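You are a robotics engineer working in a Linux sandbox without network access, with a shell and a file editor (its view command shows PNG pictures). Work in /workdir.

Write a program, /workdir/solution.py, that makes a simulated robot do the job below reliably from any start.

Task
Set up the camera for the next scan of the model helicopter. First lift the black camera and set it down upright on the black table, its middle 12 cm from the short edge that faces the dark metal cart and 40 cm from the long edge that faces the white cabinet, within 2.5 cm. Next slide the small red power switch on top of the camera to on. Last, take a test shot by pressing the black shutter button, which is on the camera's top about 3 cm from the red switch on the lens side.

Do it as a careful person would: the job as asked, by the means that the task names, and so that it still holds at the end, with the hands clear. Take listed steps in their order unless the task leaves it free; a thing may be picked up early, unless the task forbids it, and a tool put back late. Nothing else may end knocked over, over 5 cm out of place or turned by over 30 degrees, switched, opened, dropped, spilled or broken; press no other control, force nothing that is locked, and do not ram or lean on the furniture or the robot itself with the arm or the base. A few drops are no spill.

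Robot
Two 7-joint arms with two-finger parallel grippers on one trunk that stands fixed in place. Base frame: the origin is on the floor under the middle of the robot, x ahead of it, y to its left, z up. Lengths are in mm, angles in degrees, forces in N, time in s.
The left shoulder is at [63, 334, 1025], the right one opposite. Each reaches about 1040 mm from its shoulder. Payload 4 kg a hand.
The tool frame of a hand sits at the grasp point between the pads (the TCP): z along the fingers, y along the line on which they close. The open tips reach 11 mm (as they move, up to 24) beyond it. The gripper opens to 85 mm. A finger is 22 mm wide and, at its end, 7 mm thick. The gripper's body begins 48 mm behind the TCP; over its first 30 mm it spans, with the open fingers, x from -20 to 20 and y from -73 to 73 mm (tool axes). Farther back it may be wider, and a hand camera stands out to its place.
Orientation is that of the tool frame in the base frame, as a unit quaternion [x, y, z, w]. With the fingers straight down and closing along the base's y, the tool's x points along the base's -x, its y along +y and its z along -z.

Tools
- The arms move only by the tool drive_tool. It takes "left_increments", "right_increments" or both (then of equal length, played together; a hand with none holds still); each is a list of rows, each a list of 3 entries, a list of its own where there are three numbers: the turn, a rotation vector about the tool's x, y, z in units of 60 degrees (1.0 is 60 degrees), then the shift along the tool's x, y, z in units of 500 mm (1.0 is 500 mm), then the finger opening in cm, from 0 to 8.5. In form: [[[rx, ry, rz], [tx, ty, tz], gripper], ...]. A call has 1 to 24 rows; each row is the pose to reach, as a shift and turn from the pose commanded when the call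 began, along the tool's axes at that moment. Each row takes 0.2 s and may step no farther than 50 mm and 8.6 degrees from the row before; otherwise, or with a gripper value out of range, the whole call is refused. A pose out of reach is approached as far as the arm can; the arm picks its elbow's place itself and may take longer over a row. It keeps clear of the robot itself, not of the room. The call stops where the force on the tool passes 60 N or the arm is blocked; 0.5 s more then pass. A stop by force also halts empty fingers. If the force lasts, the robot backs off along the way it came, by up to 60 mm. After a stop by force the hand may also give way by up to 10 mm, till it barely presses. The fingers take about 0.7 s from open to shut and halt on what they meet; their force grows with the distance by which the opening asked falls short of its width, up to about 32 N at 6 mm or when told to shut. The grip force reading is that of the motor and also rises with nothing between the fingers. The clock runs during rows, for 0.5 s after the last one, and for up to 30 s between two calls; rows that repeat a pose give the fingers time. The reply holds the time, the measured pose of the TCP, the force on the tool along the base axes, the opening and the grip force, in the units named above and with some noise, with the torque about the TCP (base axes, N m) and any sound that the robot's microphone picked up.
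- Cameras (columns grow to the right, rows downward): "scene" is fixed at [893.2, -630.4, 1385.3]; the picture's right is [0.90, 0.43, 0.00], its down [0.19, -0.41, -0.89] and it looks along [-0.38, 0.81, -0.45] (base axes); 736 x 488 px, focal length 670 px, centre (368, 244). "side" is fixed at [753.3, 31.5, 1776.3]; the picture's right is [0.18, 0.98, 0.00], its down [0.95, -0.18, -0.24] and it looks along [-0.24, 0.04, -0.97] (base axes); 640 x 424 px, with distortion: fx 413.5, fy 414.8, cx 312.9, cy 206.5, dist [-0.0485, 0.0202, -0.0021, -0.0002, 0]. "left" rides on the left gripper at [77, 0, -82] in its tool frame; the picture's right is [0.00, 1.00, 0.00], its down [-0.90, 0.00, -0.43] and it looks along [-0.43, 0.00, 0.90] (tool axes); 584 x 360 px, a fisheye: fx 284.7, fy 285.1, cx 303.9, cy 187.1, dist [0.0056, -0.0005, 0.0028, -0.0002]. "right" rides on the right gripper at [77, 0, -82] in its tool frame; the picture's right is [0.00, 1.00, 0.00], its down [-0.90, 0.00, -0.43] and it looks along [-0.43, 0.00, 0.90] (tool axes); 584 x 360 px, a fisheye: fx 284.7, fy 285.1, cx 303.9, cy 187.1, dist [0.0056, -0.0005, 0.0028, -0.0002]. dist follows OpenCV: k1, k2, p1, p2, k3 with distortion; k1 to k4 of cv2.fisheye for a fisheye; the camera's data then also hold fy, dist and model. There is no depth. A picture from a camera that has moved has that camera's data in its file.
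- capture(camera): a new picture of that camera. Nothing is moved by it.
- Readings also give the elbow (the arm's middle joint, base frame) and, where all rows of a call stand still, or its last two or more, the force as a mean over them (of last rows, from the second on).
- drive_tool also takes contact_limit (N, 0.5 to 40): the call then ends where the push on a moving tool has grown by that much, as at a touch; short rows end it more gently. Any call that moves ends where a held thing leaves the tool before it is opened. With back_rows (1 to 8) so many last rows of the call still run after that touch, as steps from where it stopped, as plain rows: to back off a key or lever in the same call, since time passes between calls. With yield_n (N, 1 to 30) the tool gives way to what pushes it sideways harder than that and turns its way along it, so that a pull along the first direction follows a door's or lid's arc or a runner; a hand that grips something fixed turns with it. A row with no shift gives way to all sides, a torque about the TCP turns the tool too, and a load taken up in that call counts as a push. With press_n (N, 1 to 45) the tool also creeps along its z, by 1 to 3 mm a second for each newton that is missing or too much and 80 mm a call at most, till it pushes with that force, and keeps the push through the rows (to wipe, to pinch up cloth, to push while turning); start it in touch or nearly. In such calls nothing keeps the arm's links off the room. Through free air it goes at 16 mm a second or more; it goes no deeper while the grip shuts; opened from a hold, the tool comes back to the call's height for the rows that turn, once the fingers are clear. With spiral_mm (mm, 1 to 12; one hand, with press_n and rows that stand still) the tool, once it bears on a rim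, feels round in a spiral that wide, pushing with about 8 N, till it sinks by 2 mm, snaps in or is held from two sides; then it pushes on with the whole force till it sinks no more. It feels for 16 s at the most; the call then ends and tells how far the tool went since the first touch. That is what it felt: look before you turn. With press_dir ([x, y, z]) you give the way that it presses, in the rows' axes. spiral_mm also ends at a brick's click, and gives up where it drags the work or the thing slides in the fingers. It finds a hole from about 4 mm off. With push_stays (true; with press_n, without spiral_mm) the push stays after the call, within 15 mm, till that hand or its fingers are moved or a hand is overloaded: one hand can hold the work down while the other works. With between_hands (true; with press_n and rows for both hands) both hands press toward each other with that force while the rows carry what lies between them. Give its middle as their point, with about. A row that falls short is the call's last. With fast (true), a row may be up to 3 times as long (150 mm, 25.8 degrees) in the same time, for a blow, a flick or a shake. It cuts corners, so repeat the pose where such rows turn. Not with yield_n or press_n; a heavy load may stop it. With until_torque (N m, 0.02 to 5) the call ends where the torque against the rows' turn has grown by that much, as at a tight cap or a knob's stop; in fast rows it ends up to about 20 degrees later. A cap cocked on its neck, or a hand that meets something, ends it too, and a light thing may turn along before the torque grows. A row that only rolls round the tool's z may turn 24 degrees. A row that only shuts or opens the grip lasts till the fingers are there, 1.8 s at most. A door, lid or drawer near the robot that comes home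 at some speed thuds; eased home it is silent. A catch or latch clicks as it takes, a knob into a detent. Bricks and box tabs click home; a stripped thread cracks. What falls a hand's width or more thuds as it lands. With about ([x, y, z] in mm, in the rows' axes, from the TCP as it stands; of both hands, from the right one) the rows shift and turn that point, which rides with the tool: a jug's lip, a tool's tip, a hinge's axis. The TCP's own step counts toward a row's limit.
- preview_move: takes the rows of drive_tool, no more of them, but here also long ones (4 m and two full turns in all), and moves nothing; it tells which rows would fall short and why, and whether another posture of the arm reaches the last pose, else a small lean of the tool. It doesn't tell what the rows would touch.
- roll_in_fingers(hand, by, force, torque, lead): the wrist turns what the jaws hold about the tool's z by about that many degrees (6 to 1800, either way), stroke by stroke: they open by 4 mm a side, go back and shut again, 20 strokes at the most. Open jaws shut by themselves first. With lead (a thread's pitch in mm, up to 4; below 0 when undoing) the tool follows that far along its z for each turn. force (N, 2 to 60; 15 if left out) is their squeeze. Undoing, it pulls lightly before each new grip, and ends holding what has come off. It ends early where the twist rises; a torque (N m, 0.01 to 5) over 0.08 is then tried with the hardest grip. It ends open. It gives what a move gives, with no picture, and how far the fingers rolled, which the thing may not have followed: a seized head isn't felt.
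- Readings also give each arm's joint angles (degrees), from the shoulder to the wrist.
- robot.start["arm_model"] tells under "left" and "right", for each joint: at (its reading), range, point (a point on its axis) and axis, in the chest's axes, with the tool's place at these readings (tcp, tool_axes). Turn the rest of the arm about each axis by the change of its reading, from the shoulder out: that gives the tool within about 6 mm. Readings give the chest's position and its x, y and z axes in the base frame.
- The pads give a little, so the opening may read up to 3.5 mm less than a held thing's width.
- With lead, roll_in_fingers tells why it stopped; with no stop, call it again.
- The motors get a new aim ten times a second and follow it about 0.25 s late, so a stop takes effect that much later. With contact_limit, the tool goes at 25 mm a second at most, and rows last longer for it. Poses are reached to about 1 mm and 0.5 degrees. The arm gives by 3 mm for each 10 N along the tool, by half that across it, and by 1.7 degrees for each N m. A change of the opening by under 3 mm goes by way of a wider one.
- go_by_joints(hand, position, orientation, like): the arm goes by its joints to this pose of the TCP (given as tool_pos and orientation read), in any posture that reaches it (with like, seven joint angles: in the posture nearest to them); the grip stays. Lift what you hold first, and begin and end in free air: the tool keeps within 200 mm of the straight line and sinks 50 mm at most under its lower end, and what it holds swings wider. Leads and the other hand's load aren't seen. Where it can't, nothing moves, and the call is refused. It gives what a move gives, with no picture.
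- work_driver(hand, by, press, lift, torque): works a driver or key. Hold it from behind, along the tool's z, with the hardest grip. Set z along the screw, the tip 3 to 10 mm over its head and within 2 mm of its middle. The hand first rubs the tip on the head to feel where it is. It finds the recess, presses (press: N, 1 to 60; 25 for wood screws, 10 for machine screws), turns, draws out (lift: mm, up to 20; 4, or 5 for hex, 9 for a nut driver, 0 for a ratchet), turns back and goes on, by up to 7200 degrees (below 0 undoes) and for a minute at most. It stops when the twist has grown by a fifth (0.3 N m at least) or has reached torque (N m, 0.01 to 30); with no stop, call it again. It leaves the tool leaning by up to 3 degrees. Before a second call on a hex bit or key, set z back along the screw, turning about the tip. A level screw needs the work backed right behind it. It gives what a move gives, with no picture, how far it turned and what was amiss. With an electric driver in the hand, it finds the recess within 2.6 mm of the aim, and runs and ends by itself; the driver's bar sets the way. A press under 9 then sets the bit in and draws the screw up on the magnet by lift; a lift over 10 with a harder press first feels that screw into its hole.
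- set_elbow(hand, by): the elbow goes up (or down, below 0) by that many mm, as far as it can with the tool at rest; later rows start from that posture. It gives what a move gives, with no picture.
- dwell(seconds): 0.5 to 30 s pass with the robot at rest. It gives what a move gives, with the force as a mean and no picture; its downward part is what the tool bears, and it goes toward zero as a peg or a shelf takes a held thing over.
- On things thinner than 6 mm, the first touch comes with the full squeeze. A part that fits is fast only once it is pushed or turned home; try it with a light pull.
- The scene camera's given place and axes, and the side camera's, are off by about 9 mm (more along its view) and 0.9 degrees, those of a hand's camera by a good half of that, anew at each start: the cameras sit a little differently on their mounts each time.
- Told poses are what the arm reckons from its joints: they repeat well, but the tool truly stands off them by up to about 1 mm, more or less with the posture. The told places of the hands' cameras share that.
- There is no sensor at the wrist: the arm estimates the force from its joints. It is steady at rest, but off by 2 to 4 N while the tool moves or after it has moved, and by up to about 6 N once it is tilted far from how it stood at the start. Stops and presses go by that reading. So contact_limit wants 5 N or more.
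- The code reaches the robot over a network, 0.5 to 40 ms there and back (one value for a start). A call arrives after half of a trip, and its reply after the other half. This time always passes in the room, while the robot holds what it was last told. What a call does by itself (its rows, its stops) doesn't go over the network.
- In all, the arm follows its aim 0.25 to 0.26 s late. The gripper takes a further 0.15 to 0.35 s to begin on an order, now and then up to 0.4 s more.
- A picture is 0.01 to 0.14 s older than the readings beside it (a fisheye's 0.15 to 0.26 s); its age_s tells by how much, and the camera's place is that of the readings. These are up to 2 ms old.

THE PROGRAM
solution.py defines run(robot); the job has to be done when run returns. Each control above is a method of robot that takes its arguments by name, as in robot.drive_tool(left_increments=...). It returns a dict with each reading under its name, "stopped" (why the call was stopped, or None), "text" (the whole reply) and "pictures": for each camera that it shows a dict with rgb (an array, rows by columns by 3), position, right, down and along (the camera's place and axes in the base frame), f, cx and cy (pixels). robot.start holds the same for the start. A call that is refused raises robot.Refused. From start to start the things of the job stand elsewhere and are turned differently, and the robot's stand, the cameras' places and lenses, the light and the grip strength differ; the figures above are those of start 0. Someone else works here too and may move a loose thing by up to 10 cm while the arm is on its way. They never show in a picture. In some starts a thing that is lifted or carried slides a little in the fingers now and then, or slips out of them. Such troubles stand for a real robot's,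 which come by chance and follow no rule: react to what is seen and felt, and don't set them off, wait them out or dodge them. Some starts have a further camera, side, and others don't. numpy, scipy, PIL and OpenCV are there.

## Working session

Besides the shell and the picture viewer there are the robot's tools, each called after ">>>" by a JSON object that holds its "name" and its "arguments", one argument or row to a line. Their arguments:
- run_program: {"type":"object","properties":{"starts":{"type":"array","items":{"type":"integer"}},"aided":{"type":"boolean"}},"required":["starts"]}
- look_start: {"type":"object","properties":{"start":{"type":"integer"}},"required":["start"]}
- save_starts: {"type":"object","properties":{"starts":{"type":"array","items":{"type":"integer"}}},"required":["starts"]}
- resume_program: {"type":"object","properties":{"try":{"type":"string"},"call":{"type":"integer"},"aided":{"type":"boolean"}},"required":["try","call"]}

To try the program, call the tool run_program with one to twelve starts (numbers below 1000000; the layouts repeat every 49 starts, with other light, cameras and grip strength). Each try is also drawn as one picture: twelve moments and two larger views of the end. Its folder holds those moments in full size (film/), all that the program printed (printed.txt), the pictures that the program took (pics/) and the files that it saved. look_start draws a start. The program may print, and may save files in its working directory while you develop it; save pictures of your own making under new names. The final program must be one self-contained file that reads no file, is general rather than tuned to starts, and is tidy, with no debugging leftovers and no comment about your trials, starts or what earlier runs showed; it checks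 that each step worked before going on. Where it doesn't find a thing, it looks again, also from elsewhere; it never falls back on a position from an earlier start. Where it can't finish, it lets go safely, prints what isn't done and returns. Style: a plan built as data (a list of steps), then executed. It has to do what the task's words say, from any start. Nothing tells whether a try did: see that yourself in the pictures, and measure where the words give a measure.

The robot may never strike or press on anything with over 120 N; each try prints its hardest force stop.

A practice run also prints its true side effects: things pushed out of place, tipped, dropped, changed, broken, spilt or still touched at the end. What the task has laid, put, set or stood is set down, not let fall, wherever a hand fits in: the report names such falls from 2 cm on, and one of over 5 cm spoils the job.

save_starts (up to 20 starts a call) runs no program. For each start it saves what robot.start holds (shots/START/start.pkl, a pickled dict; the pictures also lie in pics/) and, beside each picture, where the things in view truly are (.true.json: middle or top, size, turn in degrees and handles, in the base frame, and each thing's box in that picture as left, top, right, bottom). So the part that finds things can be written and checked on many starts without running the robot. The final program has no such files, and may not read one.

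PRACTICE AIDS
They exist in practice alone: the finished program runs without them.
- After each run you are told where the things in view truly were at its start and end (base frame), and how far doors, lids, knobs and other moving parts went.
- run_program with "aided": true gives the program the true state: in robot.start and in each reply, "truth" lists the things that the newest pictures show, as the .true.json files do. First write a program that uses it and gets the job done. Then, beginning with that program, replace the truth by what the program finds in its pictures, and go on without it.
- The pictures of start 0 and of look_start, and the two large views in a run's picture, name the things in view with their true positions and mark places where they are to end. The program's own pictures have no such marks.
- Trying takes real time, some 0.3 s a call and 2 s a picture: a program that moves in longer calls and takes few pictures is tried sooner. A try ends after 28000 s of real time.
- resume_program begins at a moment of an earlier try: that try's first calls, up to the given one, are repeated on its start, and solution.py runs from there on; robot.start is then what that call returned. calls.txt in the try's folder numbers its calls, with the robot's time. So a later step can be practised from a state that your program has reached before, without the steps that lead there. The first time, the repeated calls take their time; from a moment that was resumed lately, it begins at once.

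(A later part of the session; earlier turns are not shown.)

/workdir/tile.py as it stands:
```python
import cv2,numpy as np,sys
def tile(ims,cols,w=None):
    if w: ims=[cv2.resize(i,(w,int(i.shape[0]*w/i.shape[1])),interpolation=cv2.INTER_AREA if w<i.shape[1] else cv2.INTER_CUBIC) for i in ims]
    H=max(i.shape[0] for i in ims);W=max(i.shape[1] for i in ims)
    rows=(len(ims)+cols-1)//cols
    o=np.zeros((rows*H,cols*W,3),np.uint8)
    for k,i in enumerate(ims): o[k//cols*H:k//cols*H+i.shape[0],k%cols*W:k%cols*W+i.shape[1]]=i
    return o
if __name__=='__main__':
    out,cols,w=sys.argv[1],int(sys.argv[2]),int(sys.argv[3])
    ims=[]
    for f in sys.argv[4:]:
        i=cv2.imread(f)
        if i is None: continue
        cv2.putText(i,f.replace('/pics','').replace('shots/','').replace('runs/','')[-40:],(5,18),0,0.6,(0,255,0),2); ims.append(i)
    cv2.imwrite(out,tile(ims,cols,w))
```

View /workdir/v/a.png

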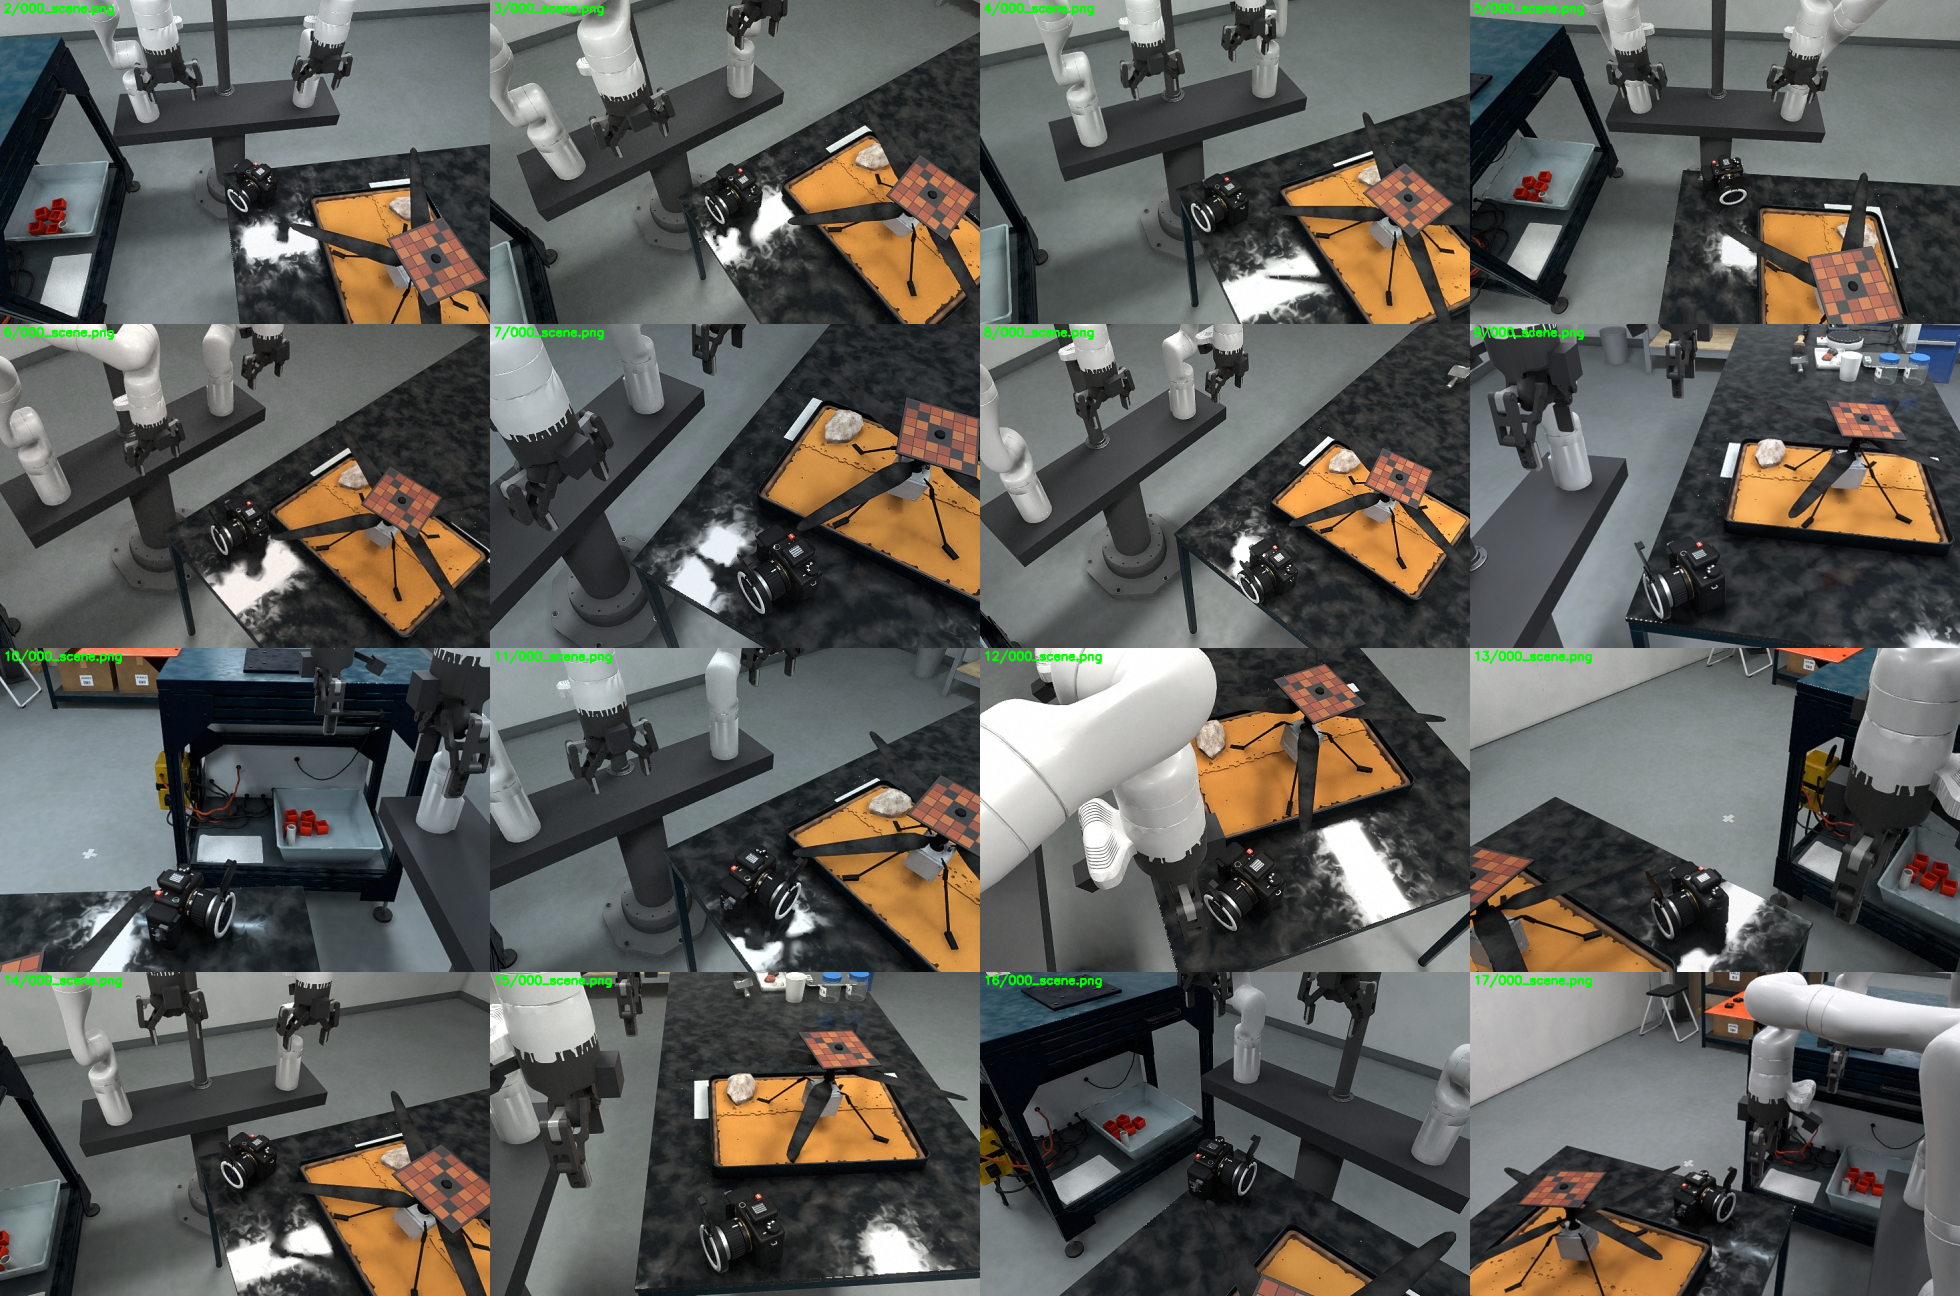

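View /workdir/v/b.png

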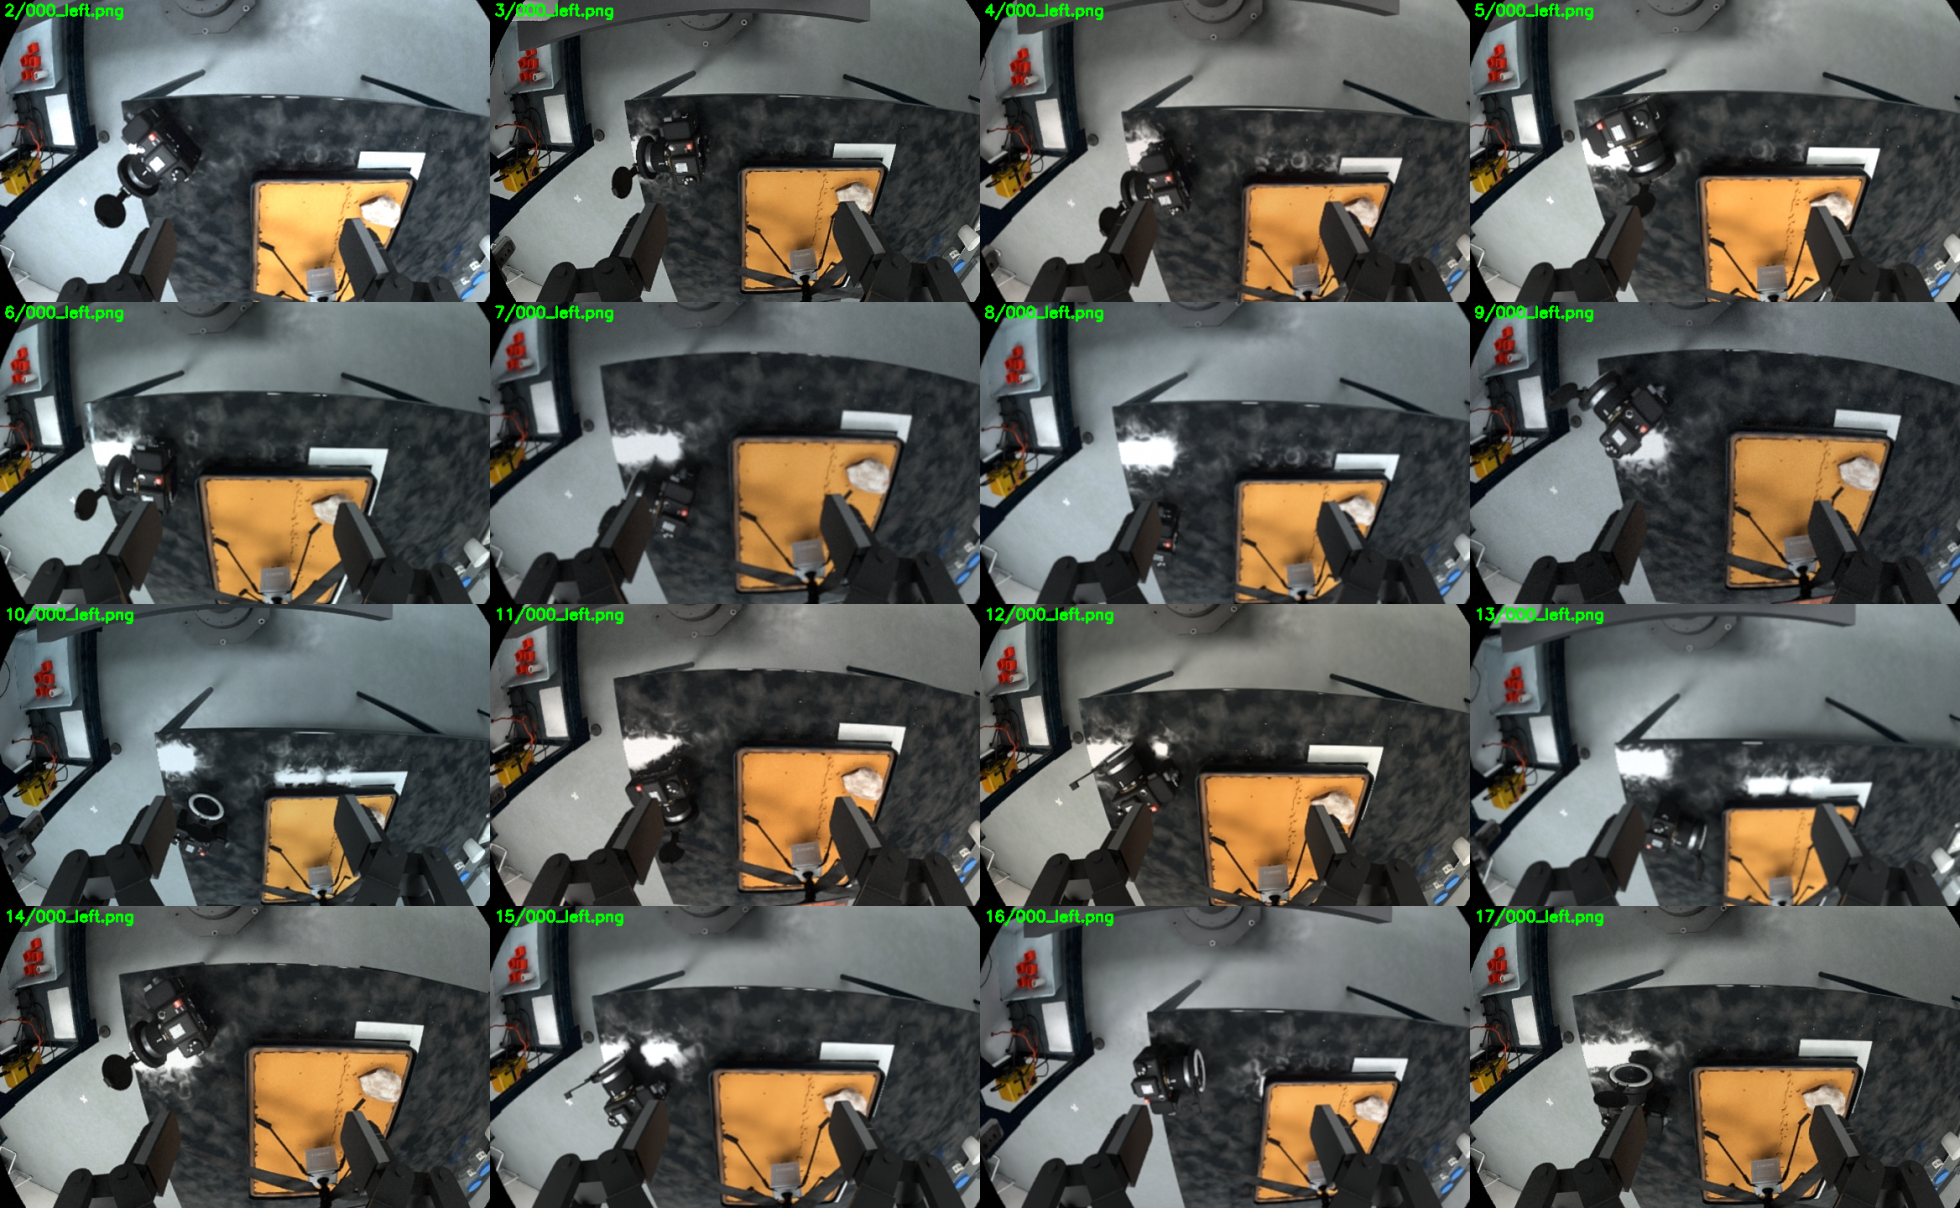

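```bash
cd /workdir; cat > lib0.py <<'E'
import numpy as np, cv2, pickle, json
from scipy.spatial.transform import Rotation as Rot
np.set_printoptions(precision=1, suppress=True, linewidth=200)

def unit(v):
    v=np.asarray(v,float); return v/np.linalg.norm(v)
def Rz(a): return Rot.from_euler('z',a,degrees=True).as_matrix()
def Ry(a): return Rot.from_euler('y',a,degrees=True).as_matrix()
def Rx(a): return Rot.from_euler('x',a,degrees=True).as_matrix()
def attitude(az,tilt,roll=0):
    """fingers lean by tilt toward azimuth az; roll 0: hand camera on the upper side"""
    return Rz(az)@Ry(-tilt)@np.diag([1.,-1,-1])@Rz(roll)
class Arm:
    def __init__(s,robot,hand):
        s.robot,s.hand=robot,hand; s.last=robot.start; s.grip=85; s.sync()
    def pose(s):
        return np.array(s.last[s.hand+'_tool_pos'],float),Rot.from_quat(s.last[s.hand+'_orientation']).as_matrix()
    def sync(s): s.p,s.R=s.pose()
    def rows(s,poses,grip):
        return [[(Rot.from_matrix(s.R.T@R).as_rotvec(degrees=True)/60).tolist(),(s.R.T@(p-s.p)/500).tolist(),grip/10] for p,R in poses]
    def move(s,p=None,R=None,grip=None,step=45,turn=8,hold=0,verbose=True,**kw):
        p=s.p if p is None else np.asarray(p,float); R=s.R if R is None else R
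        if grip is not None: s.grip=grip
        rv=Rot.from_matrix(s.R.T@R).as_rotvec()
        n=max(1,int(np.ceil(max(np.linalg.norm(p-s.p)/step,np.degrees(np.linalg.norm(rv))/turn))))
        poses=[(s.p+(p-s.p)*k/n,s.R@Rot.from_rotvec(rv*k/n).as_matrix()) for k in range(1,n+1)]+[(p,R)]*hold
        while poses:
            ch,poses=poses[:24],poses[24:]
            s.last=s.robot.drive_tool(**{s.hand+'_increments':s.rows(ch,s.grip)},**kw)
            if s.last['stopped']:
                s.sync(); break
            s.p,s.R=ch[-1]
        if verbose: s.show()
        return s.last
    def show(s):
        p,R=s.pose(); r=s.last; h=s.hand
        print('t',r['time'],'p',p,'err',p-s.p,'aerr %.1f'%np.degrees(Rot.from_matrix(R.T@s.R).magnitude()),'F',r[h+'_wrist_force'],'T',r[h+'_torque'],'w',r[h+'_gripper_width'],r[h+'_grasp_force'],'q',np.round(r[h+'_joint angles']),'el',np.round(r[h+'_elbow']),'stop',r['stopped'],list(r.get('pictures',{})))
        ex=[l for l in r['text'].split('\n') if not l.startswith(('left_','right_','chest','time'))]
        if ex: print('   ',ex)
    def joints(s,p,R,like=None):
        kw={} if like is None else {'like':list(like)}
        s.last=s.robot.go_by_joints(hand=s.hand,position=list(map(float,p)),orientation=Rot.from_matrix(R).as_quat().tolist(),**kw)
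        s.p,s.R=np.asarray(p,float),R; s.show()
def things(r): return {t['name']:t for t in r['truth']} if isinstance(r['truth'],list) else r['truth']
E
cat > e1.py <<'E'
def run(robot):
    print(str(robot.start['truth'])[:300])
    T=things(robot.start); c=np.array(T['camera']['centre']); ax=T['camera power switch']['axis']; yaw=np.degrees(np.arctan2(ax[1],ax[0]))
    a=Arm(robot,'right')
    a.move([450,-150,1130],attitude(0,0,90))
    a.move([450,-150,1130],attitude(0,0,0))
    def view(az,tilt,dist,target):
        R=attitude(az,tilt)
        look=R@np.array([-0.43,0,0.9]); campos=target-look*dist
        p=campos-R@np.array([77,0,-82.])
        a.move([*a.p[:2],max(a.p[2],1000)]); a.move([*p[:2],max(p[2],1000)],R); a.move(p,R)
        r=robot.capture(camera='right'); print(r['text'][:600] if az==0 and tilt==25 else '', list(r))
    view(0,25,200,c+[0,0,40])
    view(yaw,25,175,c+Rz(yaw)@[-30,0,40])
    view(40,60,230,c+[0,0,30])
    view(90,60,230,c+[0,0,30])
    view(-30,55,230,c+[0,0,30])
    a.move([450,-150,1130],attitude(0,25,0))
    a.move([700,-100,1150],attitude(0,45,0)); robot.capture(camera='right')
    a.move([700,-100,1150],attitude(0,85,0)); robot.capture(camera='right')
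    a.move([700,-100,1100],attitude(60,60,0)); robot.capture(camera='right')
    a.move([600,-100,1100],attitude(60,60,0)); robot.capture(camera='right')
E
cat lib0.py e1.py > solution.py
```

```text
(no output)
```

>>> {"name": "run_program", "arguments": {
  "starts": [2],
  "aided": true
}}

```text
start 2: the program ran to its end; ended at 34 s after 31 calls; force stops 0; side effects: none; picture: runs/004_start2/film.png
truly, at the start (base frame, mm): camera middle [494.0, 30.0, 804.0], turned 37.0 degrees; black table top [818.0, 935.0, 750.0], turned -90.0 degrees; camera power switch middle [444.0, 59.0, 843.0], slid to 0.0 (shut 0.0, open 10.0); shutter button middle [467.0, 31.0, 839.0], slid to -0.0 (shut 0.0, open 2.0); lens flap middle [551.0, -21.0, 900.0], turned to 170.0 degrees (shut 0.0, open 170.0); mode dial middle [512.0, 96.0, 844.0], turned to 0.0 degrees (shut 0.0, open 120.0); battery lid middle [436.0, 20.0, 827.0], turned to -0.0 degrees (shut 0.0, open 110.0); battery lid latch middle [422.0, 1.0, 806.0], slid to 0.0 (shut 0.0, open 14.0); zoom ring middle [521.0, 19.0, 800.0], turned to 0.0 degrees (shut 0.0, open 70.0)
truly, at the end (base frame, mm): camera middle [494.0, 30.0, 804.0], turned 37.0 degrees; black table top [818.0, 935.0, 750.0], turned -90.0 degrees; camera power switch middle [444.0, 59.0, 843.0], slid to 0.0 (shut 0.0, open 10.0); shutter button middle [467.0, 31.0, 839.0], slid to -0.0 (shut 0.0, open 2.0); mode dial middle [512.0, 96.0, 844.0], turned to 0.0 degrees (shut 0.0, open 120.0); battery lid middle [436.0, 20.0, 827.0], turned to -0.0 degrees (shut 0.0, open 110.0); lens flap middle [551.0, -21.0, 900.0], turned to 170.0 degrees (shut 0.0, open 170.0); battery lid latch middle [422.0, 1.0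, 806.0], slid to 0.0 (shut 0.0, open 14.0); zoom ring middle [521.0, 19.0, 800.0], turned to 0.0 degrees (shut 0.0, open 70.0)
truly, parts that move: camera power switch slides from 0 (shut) to 10 (open) mm: 0 at the start, 0 to 0 on the way, 0 at the end; shutter button slides from 0 (shut) to 2 (open) mm: -0 at the start, -0 to -0 on the way, -0 at the end; lens flap turns from 0 (shut) to 170 (open) degrees: 170 at the start, 170 to 170 on the way, 170 at the end; mode dial turns from 0 (shut) to 120 (open) degrees: 0 at the start, 0 to 0 on the way, 0 at the end; battery lid turns from 0 (shut) to 110 (open) degrees: -0 at the start, -0 to -0 on the way, -0 at the end; battery lid latch slides from 0 (shut) to 14 (open) mm: 0 at the start, 0 to 0 on the way, 0 at the end; zoom ring turns from 0 (shut) to 70 (open) degrees: 0 at the start, 0 to 0 on the way, 0 at the end
5.7  10.3 142.2] aerr 177.5 F [0.9, -1.0, 1.1] T [0.1, 0.1, 0.06] w 85.0 0.2 q [ 24.  39. -63.  82.  62. 106. 169.] el [ 301. -230. 1355.] stop None []
    ["right joints allow a turn about the tool's z of: [360.0, -10.0]"]
 ['stopped', 'text', 'taken', 'truth', 'pictures']
t 18.1 p [ 396.3 -105.  1115. ] err [-97.7 -37.7 115. ] aerr 177.1 F [2.1, -1.0, 0.0] T [-0.09, 0.35, -0.28] w 85.0 0.0 q [ 17.  29. -69.  87.  56. 108. 172.] el [ 253. -282. 1396.] stop None []
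    ["right joints allow a turn about the tool's z of: [360.0, -10.0]"]
t 21.9 p [ 491.5 -230.9 1080.5] err [  75.3 -305.8   80.5] aerr 177.3 F [-1.6, -0.2, -0.9] T [-0.06, -0.05, -0.24] w 85.0 0.1 q [-41.  57. -70.  67.  -4.  96. 156.] el [ 319. -567. 1257.] stop None []
    ["right joints allow a turn about the tool's z of: [360.0, -70.0]"]
t 23.5 p [ 529.3 -189.7 1030. ] err [ 113.1 -264.6  106.4] aerr 177.3 F [-1.7, -1.0, -1.1] T [0.14, 0.02, -0.34] w 85.0 0.1 q [-34.  63. -67.  63.  -1.  92. 157.] el [ 364. -542. 1224.] stop None []
    ["right joints allow a turn about the tool's z of: [360.0, -60.0]"]
 ['stopped', 'text', 'taken', 'truth', 'pictures']
t 25.5 p [ 351.8 -114.2 1267.5] err [-98.2  35.8 137.5] aerr 177.4 F [1.0, -1.6, -0.4] T [0.11, 0.1, -0.16] w 85.0 0.1 q [ -77.   18. -114.   79.   -7.   84.  155.] el [  74. -453. 1427.] stop None []
    ["right joints allow a turn about the tool's z of: [350.0, -80.0]"]
t 27.9 p [ 142.3 -135.2 1124.2] err [-557.7  -35.2  -25.8] aerr 177.3 F [-1.2, -0.2, -0.5] T [-0.06, -0.17, -0.05] w 85.0 0.1 q [ -89.   32. -140.  116.  -10.   75.  145.] el [  47. -547. 1385.] stop None []
    ["right joints allow a turn about the tool's z of: [360.0, -140.0]"]
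t 30.3 p [ 141.6 -135.3 1124.6] err [-558.4  -35.3  -25.4] aerr 177.5 F [-1.5, 0.2, -2.1] T [0.05, 0.1, -0.25] w 85.0 0.0 q [-32.  32. -83. 104. -18.  95. 154.] el [ 238. -453. 1386.] stop None []
    ["right joints allow a turn about the tool's z of: [360.0, -130.0]"]
t 32.6 p [ 167.  -107.8 1090.6] err [-533.    -7.8   -9.4] aerr 177.0 F [0.6, -1.0, 0.2] T [0.14, 0.21, -0.01] w 85.0 0.0 q [  7.  15. -81.  97.  17.  98. 147.] el [ 160. -329. 1434.] stop None []
    ["right joints allow a turn about the tool's z of: [330.0, -70.0]"]
t 33.8 p [ 250.3 -119.9 1143.2] err [-349.7  -19.9   43.2] aerr 177.3 F [-0.2, -0.4, 0.0] T [-0.08, 0.03, -0.1] w 85.0 0.0 q [ -0.  18. -80.  85.  23. 108. 159.] el [ 183. -341. 1427.] stop None []
    ["right joints allow a turn about the tool's z of: [350.0, -30.0]"]
```

```bash
cd /workdir; ls runs/004_start2 runs/004_start2/pics; head -c 3500 runs/004_start2/printed.txt; head -5 runs/004_start2/calls.txt | cut -c1-300
```

```text
runs/004_start2:
calls.txt
film
film.png
pics
printed.txt
solution.py

runs/004_start2/pics:
000_left.json
000_left.png
000_right.json
000_right.png
000_scene.json
000_scene.png
000_side.json
000_side.png
007_right.json
007_right.png
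011_right.json
011_right.png
016_right.json
016_right.png
021_right.json
021_right.png
026_right.json
026_right.png
030_right.json
030_right.png
032_right.json
032_right.png
034_right.json
034_right.png
037_right.json
037_right.png
[{'name': 'camera', 'centre': [494.0, 30.0, 804.0], 'size': [140.0, 134.0, 108.0], 'yaw': 37.0, 'tilt': 0, 'foot_top_z': [750.0, 858.0]}, {'name': 'black table', 'top': [818.0, 935.0, 750.0], 'size': [1930.0, 795.0], 'yaw': -90.0}, {'name': 'camera power switch', 'centre': [444.0, 59.0, 843.0], 'han
t 2.7 p [ 446.4 -150.5 1133. ] err [-3.6 -0.5  3. ] aerr 20.5 F [0.1, -0.8, 0.3] T [0.1, 0.06, -0.07] w 85.0 0.2 q [ -13.   51. -111.   71.   56.  117.  176.] el [ 373. -418. 1293.] stop None []
    ['right hand out of reach, approached as far as the arm can: row 10 (row 10: joint 6, 7 at its end (1 is at the shoulder); short by 2.0 mm and 6.0 degrees)', "right joints allow a turn about the tool's z of: [360.0, 0.0]"]
t 3.5 p [ 445.5 -148.9 1133. ] err [-4.5  1.1  3. ] aerr 110.5 F [0.8, -0.8, 0.1] T [0.06, 0.09, -0.09] w 85.0 0.1 q [ -13.   51. -110.   71.   56.  117.  176.] el [ 372. -416. 1293.] stop None []
    ['right hand out of reach, approached as far as the arm can: row 1 (row 1: joint 6, 7 at its end (1 is at the shoulder); short by 1.0 mm and 7.0 degrees)', "right joints allow a turn about the tool's z of: [360.0, 0.0]"]
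t 4.2 p [ 445.5 -148.9 1133.1] err [-4.5  1.1  3.1] aerr 110.5 F [1.0, -0.7, -0.1] T [0.12, 0.13, -0.09] w 85.0 0.1 q [ -13.   51. -110.   71.   56.  117.  176.] el [ 372. -417. 1293.] stop None []
    ["right joints allow a turn about the tool's z of: [360.0, 0.0]"]
t 4.9 p [ 447.4 -150.8 1129.3] err [ -13.3 -180.8  129.3] aerr 112.4 F [0.2, -0.3, 0.4] T [0.04, 0.05, -0.02] w 85.0 0.0 q [ -13.   52. -110.   72.   56.  117.  176.] el [ 374. -419. 1291.] stop None []
    ['right hand out of reach, approached as far as the arm can: row 1 (row 1: joint 6, 7 at its end (1 is at the shoulder); short by 41.0 mm and 5.0 degrees)', "right joints allow a turn about the tool's z of: [360.0, 0.0]"]
t 5.9 p [ 457.1 -125.4 1071.7] err [  -3.6 -155.4  135.1] aerr 112.3 F [-0.6, -0.9, 0.2] T [0.09, -0.01, -0.13] w 85.0 0.1 q [ -11.   56. -107.   78.   59.  111.  172.] el [ 398. -410. 1262.] stop None []
    ["right joints allow a turn about the tool's z of: [360.0, 0.0]"]
taken ['stopped', 'text', 'taken', 'truth', 'pictures']
t 7.0 p [ 447.1 -150.8 1129.4] err [ -13.6 -180.8  129.4] aerr 112.4 F [0.4, 0.4, -1.1] T [-0.2, -0.02, -0.06] w 85.0 0.0 q [ -13.   51. -110.   72.   56.  117.  176.] el [ 373. -419. 1292.] stop None []
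    ["right joints allow a turn about the tool's z of: [360.0, 0.0]"]
t 8.9 p [ 497.  -164.2 1131.9] err [  41.8 -244.5  131.9] aerr 112.5 F [-1.3, 0.0, -0.8] T [-0.01, -0.1, -0.07] w 85.0 0.0 q [-17.  54. -97.  53.  39. 114. 147.] el [ 377. -440. 1279.] stop None []
    ["right joints allow a turn about the tool's z of: [360.0, -30.0]"]
t 10.0 p [ 509.9 -129.1 1051.3] err [  54.7 -209.4  139.6] aerr 112.3 F [-1.5, -0.5, -1.5] T [0.16, -0.16, -0.29] w 85.0 0.0 q [-16.  60. -94.  62.  43. 104. 145.] el [ 404. -441. 1241.] stop None []
    ["right joints allow a turn about the tool's z of: [360.0, -40.0]"]
 ['stopped', 'text', 'taken', 'truth', 'pictures']
t 11.0 p [ 495.8 -163.5 1132.2] err [  40.6 -243.8  132.2] aerr 112.3 F [0.2, -0.3, -1.3] T [0.21, 0.12, -0.08] w 85.0 0.0 q [-17.  53. -96.  53.  39. 114. 148.] el [ 375. -441. 1281.] stop None []
    ["right joints allow a turn about the tool's z of: [360.0, -30.0]"]
t 12.6 p [ 466.  -141.9 1136. ] err [  46.5 -109.4  136. ] aerr 177.2 F [-0.4, -0.2, -1.7] T [-0.11, 0.02, -0.19] w 85.0 0.0 q [  0.  40. -66.  51.  33. 118. 175.] el [ 329. -338. 1348.] sto1 2.7 s drive_tool
2 3.5 s drive_tool
3 4.2 s drive_tool
4 4.9 s drive_tool
5 5.9 s drive_tool
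```

```bash
cd /workdir; python3 - <<'E'
s=open('lib0.py').read()
s=s.replace("""            s.p,s.R=ch[-1]
""","""            if 'out of reach' in s.last['text']:
                s.show(); s.sync(); raise RuntimeError('short')
            s.p,s.R=ch[-1]
""")
s=s.replace("if not l.startswith(('left_','right_','chest','time'))","if not l.startswith(('left_','right_','chest','time')) and 'joints allow' not in l")
open('lib0.py','w').write(s)
s=open('e1.py').read()
s=s.replace("attitude(0,0,90)","attitude(0,0,-90)").replace("print(r['text'][:600] if az==0 and tilt==25 else '', list(r))","").replace("    print(str(robot.start['truth'])[:300])\n","")
open('e1.py','w').write(s)
E
cat lib0.py e1.py > solution.py
```

```text
(no output)
```

>>> {"name": "run_program", "arguments": {
  "starts": [2],
  "aided": true
}}

```text
start 2: the program crashed; ended at 11 s after 8 calls; force stops 0; side effects: none; picture: runs/005_start2/film.png
truly, at the start (base frame, mm): camera middle [494.0, 30.0, 804.0], turned 37.0 degrees; black table top [818.0, 935.0, 750.0], turned -90.0 degrees; camera power switch middle [444.0, 59.0, 843.0], slid to 0.0 (shut 0.0, open 10.0); shutter button middle [467.0, 31.0, 839.0], slid to -0.0 (shut 0.0, open 2.0); lens flap middle [551.0, -21.0, 900.0], turned to 170.0 degrees (shut 0.0, open 170.0); mode dial middle [512.0, 96.0, 844.0], turned to 0.0 degrees (shut 0.0, open 120.0); battery lid middle [436.0, 20.0, 827.0], turned to -0.0 degrees (shut 0.0, open 110.0); battery lid latch middle [422.0, 1.0, 806.0], slid to 0.0 (shut 0.0, open 14.0); zoom ring middle [521.0, 19.0, 800.0], turned to 0.0 degrees (shut 0.0, open 70.0)
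truly, at the end (base frame, mm): camera middle [494.0, 30.0, 804.0], turned 37.0 degrees; black table top [818.0, 935.0, 750.0], turned -90.0 degrees; camera power switch middle [444.0, 59.0, 843.0], slid to 0.0 (shut 0.0, open 10.0); shutter button middle [467.0, 31.0, 839.0], slid to -0.0 (shut 0.0, open 2.0); lens flap middle [551.0, -21.0, 900.0], turned to 170.0 degrees (shut 0.0, open 170.0); mode dial middle [512.0, 96.0, 844.0], turned to 0.0 degrees (shut 0.0, open 120.0); battery lid middle [436.0, 20.0, 827.0], turned to -0.0 degrees (shut 0.0, open 110.0); battery lid latch middle [422.0, 1.0, 806.0], slid to 0.0 (shut 0.0, open 14.0); zoom ring middle [521.0, 19.0, 800.0], turned to 0.0 degrees (shut 0.0, open 70.0)
truly, parts that move: camera power switch slides from 0 (shut) to 10 (open) mm: 0 at the start, 0 to 0 on the way, 0 at the end; shutter button slides from 0 (shut) to 2 (open) mm: -0 at the start, -0 to -0 on the way, -0 at the end; lens flap turns from 0 (shut) to 170 (open) degrees: 170 at the start, 170 to 170 on the way, 170 at the end; mode dial turns from 0 (shut) to 120 (open) degrees: 0 at the start, 0 to 0 on the way, 0 at the end; battery lid turns from 0 (shut) to 110 (open) degrees: -0 at the start, -0 to -0 on the way, -0 at the end; battery lid latch slides from 0 (shut) to 14 (open) mm: 0 at the start, 0 to 0 on the way, 0 at the end; zoom ring turns from 0 (shut) to 70 (open) degrees: 0 at the start, 0 to 0 on the way, 0 at the end
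t 3.0 p [ 450.2 -149.4 1130.1] err [0.2 0.6 0.1] aerr 0.2 F [-0.1, -0.3, -0.4] T [0.04, 0.06, 0.01] w 85.0 0.2 q [ 12.  17. -18.  72.   5.  92.  61.] el [ 180. -309. 1428.] stop None []
t 5.9 p [ 450.  -150.3 1130.3] err [ 0.  -0.3  0.3] aerr 0.3 F [0.2, -0.8, 0.2] T [0.1, 0.11, -0.15] w 85.0 0.0 q [ 22.  16.  -3.  72.   1.  92. -26.] el [ 169. -291. 1430.] stop None []
t 6.6 p [ 450.  -150.  1130.4] err [0.  0.  0.4] aerr 0.2 F [0.1, -0.3, 0.0] T [0.05, 0.07, -0.12] w 85.0 0.1 q [ 22.  16.  -3.  72.   1.  92. -25.] el [ 169. -291. 1429.] stop None []
t 8.1 p [ 461.3   30.1 1000.6] err [0.6 0.1 0.6] aerr 0.4 F [0.8, -1.8, 2.0] T [0.19, 0.21, 0.11] w 85.0 0.1 q [ 51.  23.  -3.  91.  27.  53. -68.] el [ 169. -205. 1412.] stop None []
t 9.0 p [460.6  30.2 937.3] err [-0.1  0.2  0.7] aerr 0.3 F [0.7, -0.4, 1.2] T [0.03, 0.13, -0.01] w 85.0 0.0 q [ 52.  27.  -1.  98.  30.  43. -73.] el [ 182. -181. 1399.] stop None []
t 9.9 p [ 460.8   28.9 1000.8] err [ 0.1 -1.1  0.8] aerr 0.0 F [0.4, -1.0, -0.5] T [0.18, 0.12, -0.18] w 85.0 0.1 q [ 51.  23.  -3.  92.  27.  53. -67.] el [ 168. -206. 1412.] stop None []
t 11.4 p [ 457.    61.8 1000. ] err [-3.7 31.8  0. ] aerr 32.7 F [0.0, -2.5, 0.8] T [0.34, 0.13, 0.11] w 85.0 0.1 q [ 61.  35.   5.  71.  23.  75. -96.] el [ 183. -120. 1368.] stop None []
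    ['right hand out of reach, approached as far as the arm can: row 5 (row 5: the arm would meet the other arm; short by 4.0 mm and 5.0 degrees)']
Traceback (most recent call last):
  File "solution.py", line 59, in run
    view(yaw,25,175,c+Rz(yaw)@[-30,0,40])
    ~~~~^^^^^^^^^^^^^^^^^^^^^^^^^^^^^^^^^
  File "solution.py", line 56, in view
    a.move([*a.p[:2],max(a.p[2],1000)]); a.move([*p[:2],max(p[2],1000)],R); a.move(p,R)
                                         ~~~~~~^^^^^^^^^^^^^^^^^^^^^^^^^^^
  File "solution.py", line 33, in move
    s.show(); s.sync(); raise RuntimeError('short')
                        ^^^^^^^^^^^^^^^^^^^^^^^^^^^
RuntimeError: short
```

```bash
cd /workdir; python3 - <<'E'
s=open('e1.py').read()
s=s.replace("    a=Arm(robot,'right')\n","    l=Arm(robot,'left'); l.move([300,480,1200]); a=Arm(robot,'right')\n")
s=s.replace("""        a.move([*a.p[:2],max(a.p[2],1000)]); a.move([*p[:2],max(p[2],1000)],R); a.move(p,R)
""","""        try:
            a.move([*a.p[:2],max(a.p[2],1000)]); a.move([*p[:2],max(p[2],1000)],R); a.move(p,R)
        except RuntimeError: pass
""")
open('e1.py','w').write(s)
E
cat lib0.py e1.py > solution.py
```

```text
(no output)
```

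>>> {"name": "run_program", "arguments": {
  "starts": [2],
  "aided": true
}}

```text
start 2: the program ran to its end; ended at 47 s after 32 calls; force stops 0; side effects: none; picture: runs/006_start2/film.png
truly, at the start (base frame, mm): camera middle [494.0, 30.0, 804.0], turned 37.0 degrees; black table top [818.0, 935.0, 750.0], turned -90.0 degrees; camera power switch middle [444.0, 59.0, 843.0], slid to 0.0 (shut 0.0, open 10.0); shutter button middle [467.0, 31.0, 839.0], slid to -0.0 (shut 0.0, open 2.0); lens flap middle [551.0, -21.0, 900.0], turned to 170.0 degrees (shut 0.0, open 170.0); mode dial middle [512.0, 96.0, 844.0], turned to 0.0 degrees (shut 0.0, open 120.0); battery lid middle [436.0, 20.0, 827.0], turned to -0.0 degrees (shut 0.0, open 110.0); battery lid latch middle [422.0, 1.0, 806.0], slid to 0.0 (shut 0.0, open 14.0); zoom ring middle [521.0, 19.0, 800.0], turned to 0.0 degrees (shut 0.0, open 70.0)
truly, at the end (base frame, mm): camera middle [494.0, 30.0, 804.0], turned 37.0 degrees; black table top [818.0, 935.0, 750.0], turned -90.0 degrees; camera power switch middle [444.0, 59.0, 843.0], slid to 0.0 (shut 0.0, open 10.0); shutter button middle [467.0, 31.0, 839.0], slid to -0.0 (shut 0.0, open 2.0); lens flap middle [551.0, -21.0, 900.0], turned to 170.0 degrees (shut 0.0, open 170.0); zoom ring middle [521.0, 19.0, 800.0], turned to 0.0 degrees (shut 0.0, open 70.0); mode dial middle [512.0, 96.0, 844.0], turned to 0.0 degrees (shut 0.0, open 120.0); battery lid middle [436.0, 20.0, 827.0], turned to -0.0 degrees (shut 0.0, open 110.0); battery lid latch middle [422.0, 1.0, 806.0], slid to 0.0 (shut 0.0, open 14.0)
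truly, parts that move: camera power switch slides from 0 (shut) to 10 (open) mm: 0 at the start, 0 to 0 on the way, 0 at the end; shutter button slides from 0 (shut) to 2 (open) mm: -0 at the start, -0 to -0 on the way, -0 at the end; lens flap turns from 0 (shut) to 170 (open) degrees: 170 at the start, 170 to 170 on the way, 170 at the end; mode dial turns from 0 (shut) to 120 (open) degrees: 0 at the start, 0 to 0 on the way, 0 at the end; battery lid turns from 0 (shut) to 110 (open) degrees: -0 at the start, -0 to -0 on the way, -0 at the end; battery lid latch slides from 0 (shut) to 14 (open) mm: 0 at the start, 0 to 0 on the way, 0 at the end; zoom ring turns from 0 (shut) to 70 (open) degrees: 0 at the start, 0 to 0 on the way, 0 at the end
3. -126.] el [ 279. -423. 1372.] stop None []
t 24.8 p [420.2 -31.5 990.5] err [ 0.7  1.  -9.5] aerr 0.4 F [1.4, -1.2, 1.3] T [-0.12, 0.33, 0.35] w 85.0 0.1 q [ -18.   43.  -87.  145.  133.   61. -120.] el [ 324. -429. 1337.] stop None []
    ['right hand out of reach, approached as far as the arm can: row 1 (row 1: joint 4 at its end (1 is at the shoulder); short by 33.0 mm and 0.0 degrees)']
t 25.5 p [420.4 -31.7 999.7] err [ 0.2 -0.2 -0.3] aerr 0.2 F [2.0, -2.0, 0.3] T [-0.04, 0.18, 0.09] w 85.0 0.0 q [ -20.   41.  -89.  144.  131.   58. -118.] el [ 312. -435. 1345.] stop None []
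t 28.0 p [ 494.3  -67.7 1000.3] err [ 0.3 -0.4  0.3] aerr 0.3 F [-1.5, -0.2, 1.1] T [-0.27, -0.01, -0.23] w 85.0 0.1 q [-37.  46. -58. 104. 147. -41. -74.] el [ 296. -516. 1320.] stop None []
t 28.9 p [493.8 -67.  915.1] err [-0.2  0.3 -0.4] aerr 0.3 F [0.9, -0.2, 1.5] T [-0.17, 0.08, 0.19] w 85.0 0.0 q [-35.  57. -56. 108. 148. -32. -66.] el [ 343. -537. 1258.] stop None []
t 29.9 p [494.2 -68.4 999.8] err [ 0.2 -1.1 -0.2] aerr 0.6 F [0.1, -0.8, -1.0] T [0.05, 0.06, -0.08] w 85.0 0.1 q [-37.  46. -58. 104. 147. -41. -74.] el [ 295. -515. 1321.] stop None []
t 34.1 p [ 416.9   74.4 1000.4] err [ 0.7 -0.5  0.4] aerr 0.6 F [2.2, -1.7, 1.0] T [0.21, 0.2, -0.03] w 85.0 0.0 q [  52.   51.  -47.   78.   76.  107. -135.] el [ 266.  -82. 1295.] stop None []
t 35.1 p [416.9  74.8 923.7] err [ 0.7 -0.1  0.1] aerr 0.3 F [2.2, -1.3, 2.2] T [0.12, 0.37, 0.03] w 85.0 0.1 q [  56.   54.  -37.   82.   74.   98. -142.] el [ 256.  -54. 1274.] stop None []
t 37.6 p [ 449.8 -149.8 1129.8] err [-0.2  0.2 -0.2] aerr 0.2 F [0.6, 0.6, 0.7] T [-0.04, 0.39, 0.0] w 85.0 0.1 q [-39.  11. -85.  94.  30.  68. -52.] el [ 112. -386. 1439.] stop None []
t 40.1 p [ 700.5 -102.1 1149.6] err [ 0.5 -2.1 -0.4] aerr 0.5 F [1.2, -1.0, 0.9] T [0.1, 0.16, 0.06] w 85.0 0.0 q [ -3.  34. -58.  73.  67.  62. -62.] el [ 289. -349. 1377.] stop None []
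t 42.2 p [ 700.2 -102.2 1149.9] err [ 0.2 -2.2 -0.1] aerr 0.3 F [1.4, -2.5, 1.8] T [-0.21, 0.31, 0.28] w 85.0 0.0 q [   8.   32.  -38.  109.  133.   64. -135.] el [ 276. -307. 1385.] stop None []
t 44.7 p [ 700.8 -101.8 1099.8] err [ 0.8 -1.8 -0.2] aerr 0.2 F [0.1, -2.0, 1.1] T [0.04, 0.15, 0.3] w 85.0 0.0 q [ -32.   46.  -62.   82.  166.  -31. -115.] el [ 306. -496. 1324.] stop None []
t 46.6 p [ 600.5 -100.2 1099.3] err [ 0.5 -0.2 -0.7] aerr 0.3 F [0.1, -1.5, 0.5] T [0.0, 0.11, 0.14] w 85.0 0.1 q [ -43.   35.  -67.  101.  148.  -24. -102.] el [ 228. -500. 1371.] stop None []
```

```bash
cd /workdir; ls runs/006_start2/pics/*right.png; f=(runs/006_start2/pics/*right.png); python3 tile.py v/a.png 2 1000 ${f[@]:1:6}; python3 tile.py v/b.png 3 584 ${f[@]:7:3}
```

```text
runs/006_start2/pics/000_right.png
runs/006_start2/pics/009_right.png
runs/006_start2/pics/013_right.png
runs/006_start2/pics/019_right.png
runs/006_start2/pics/024_right.png
runs/006_start2/pics/029_right.png
runs/006_start2/pics/033_right.png
runs/006_start2/pics/035_right.png
runs/006_start2/pics/037_right.png
runs/006_start2/pics/040_right.png
```

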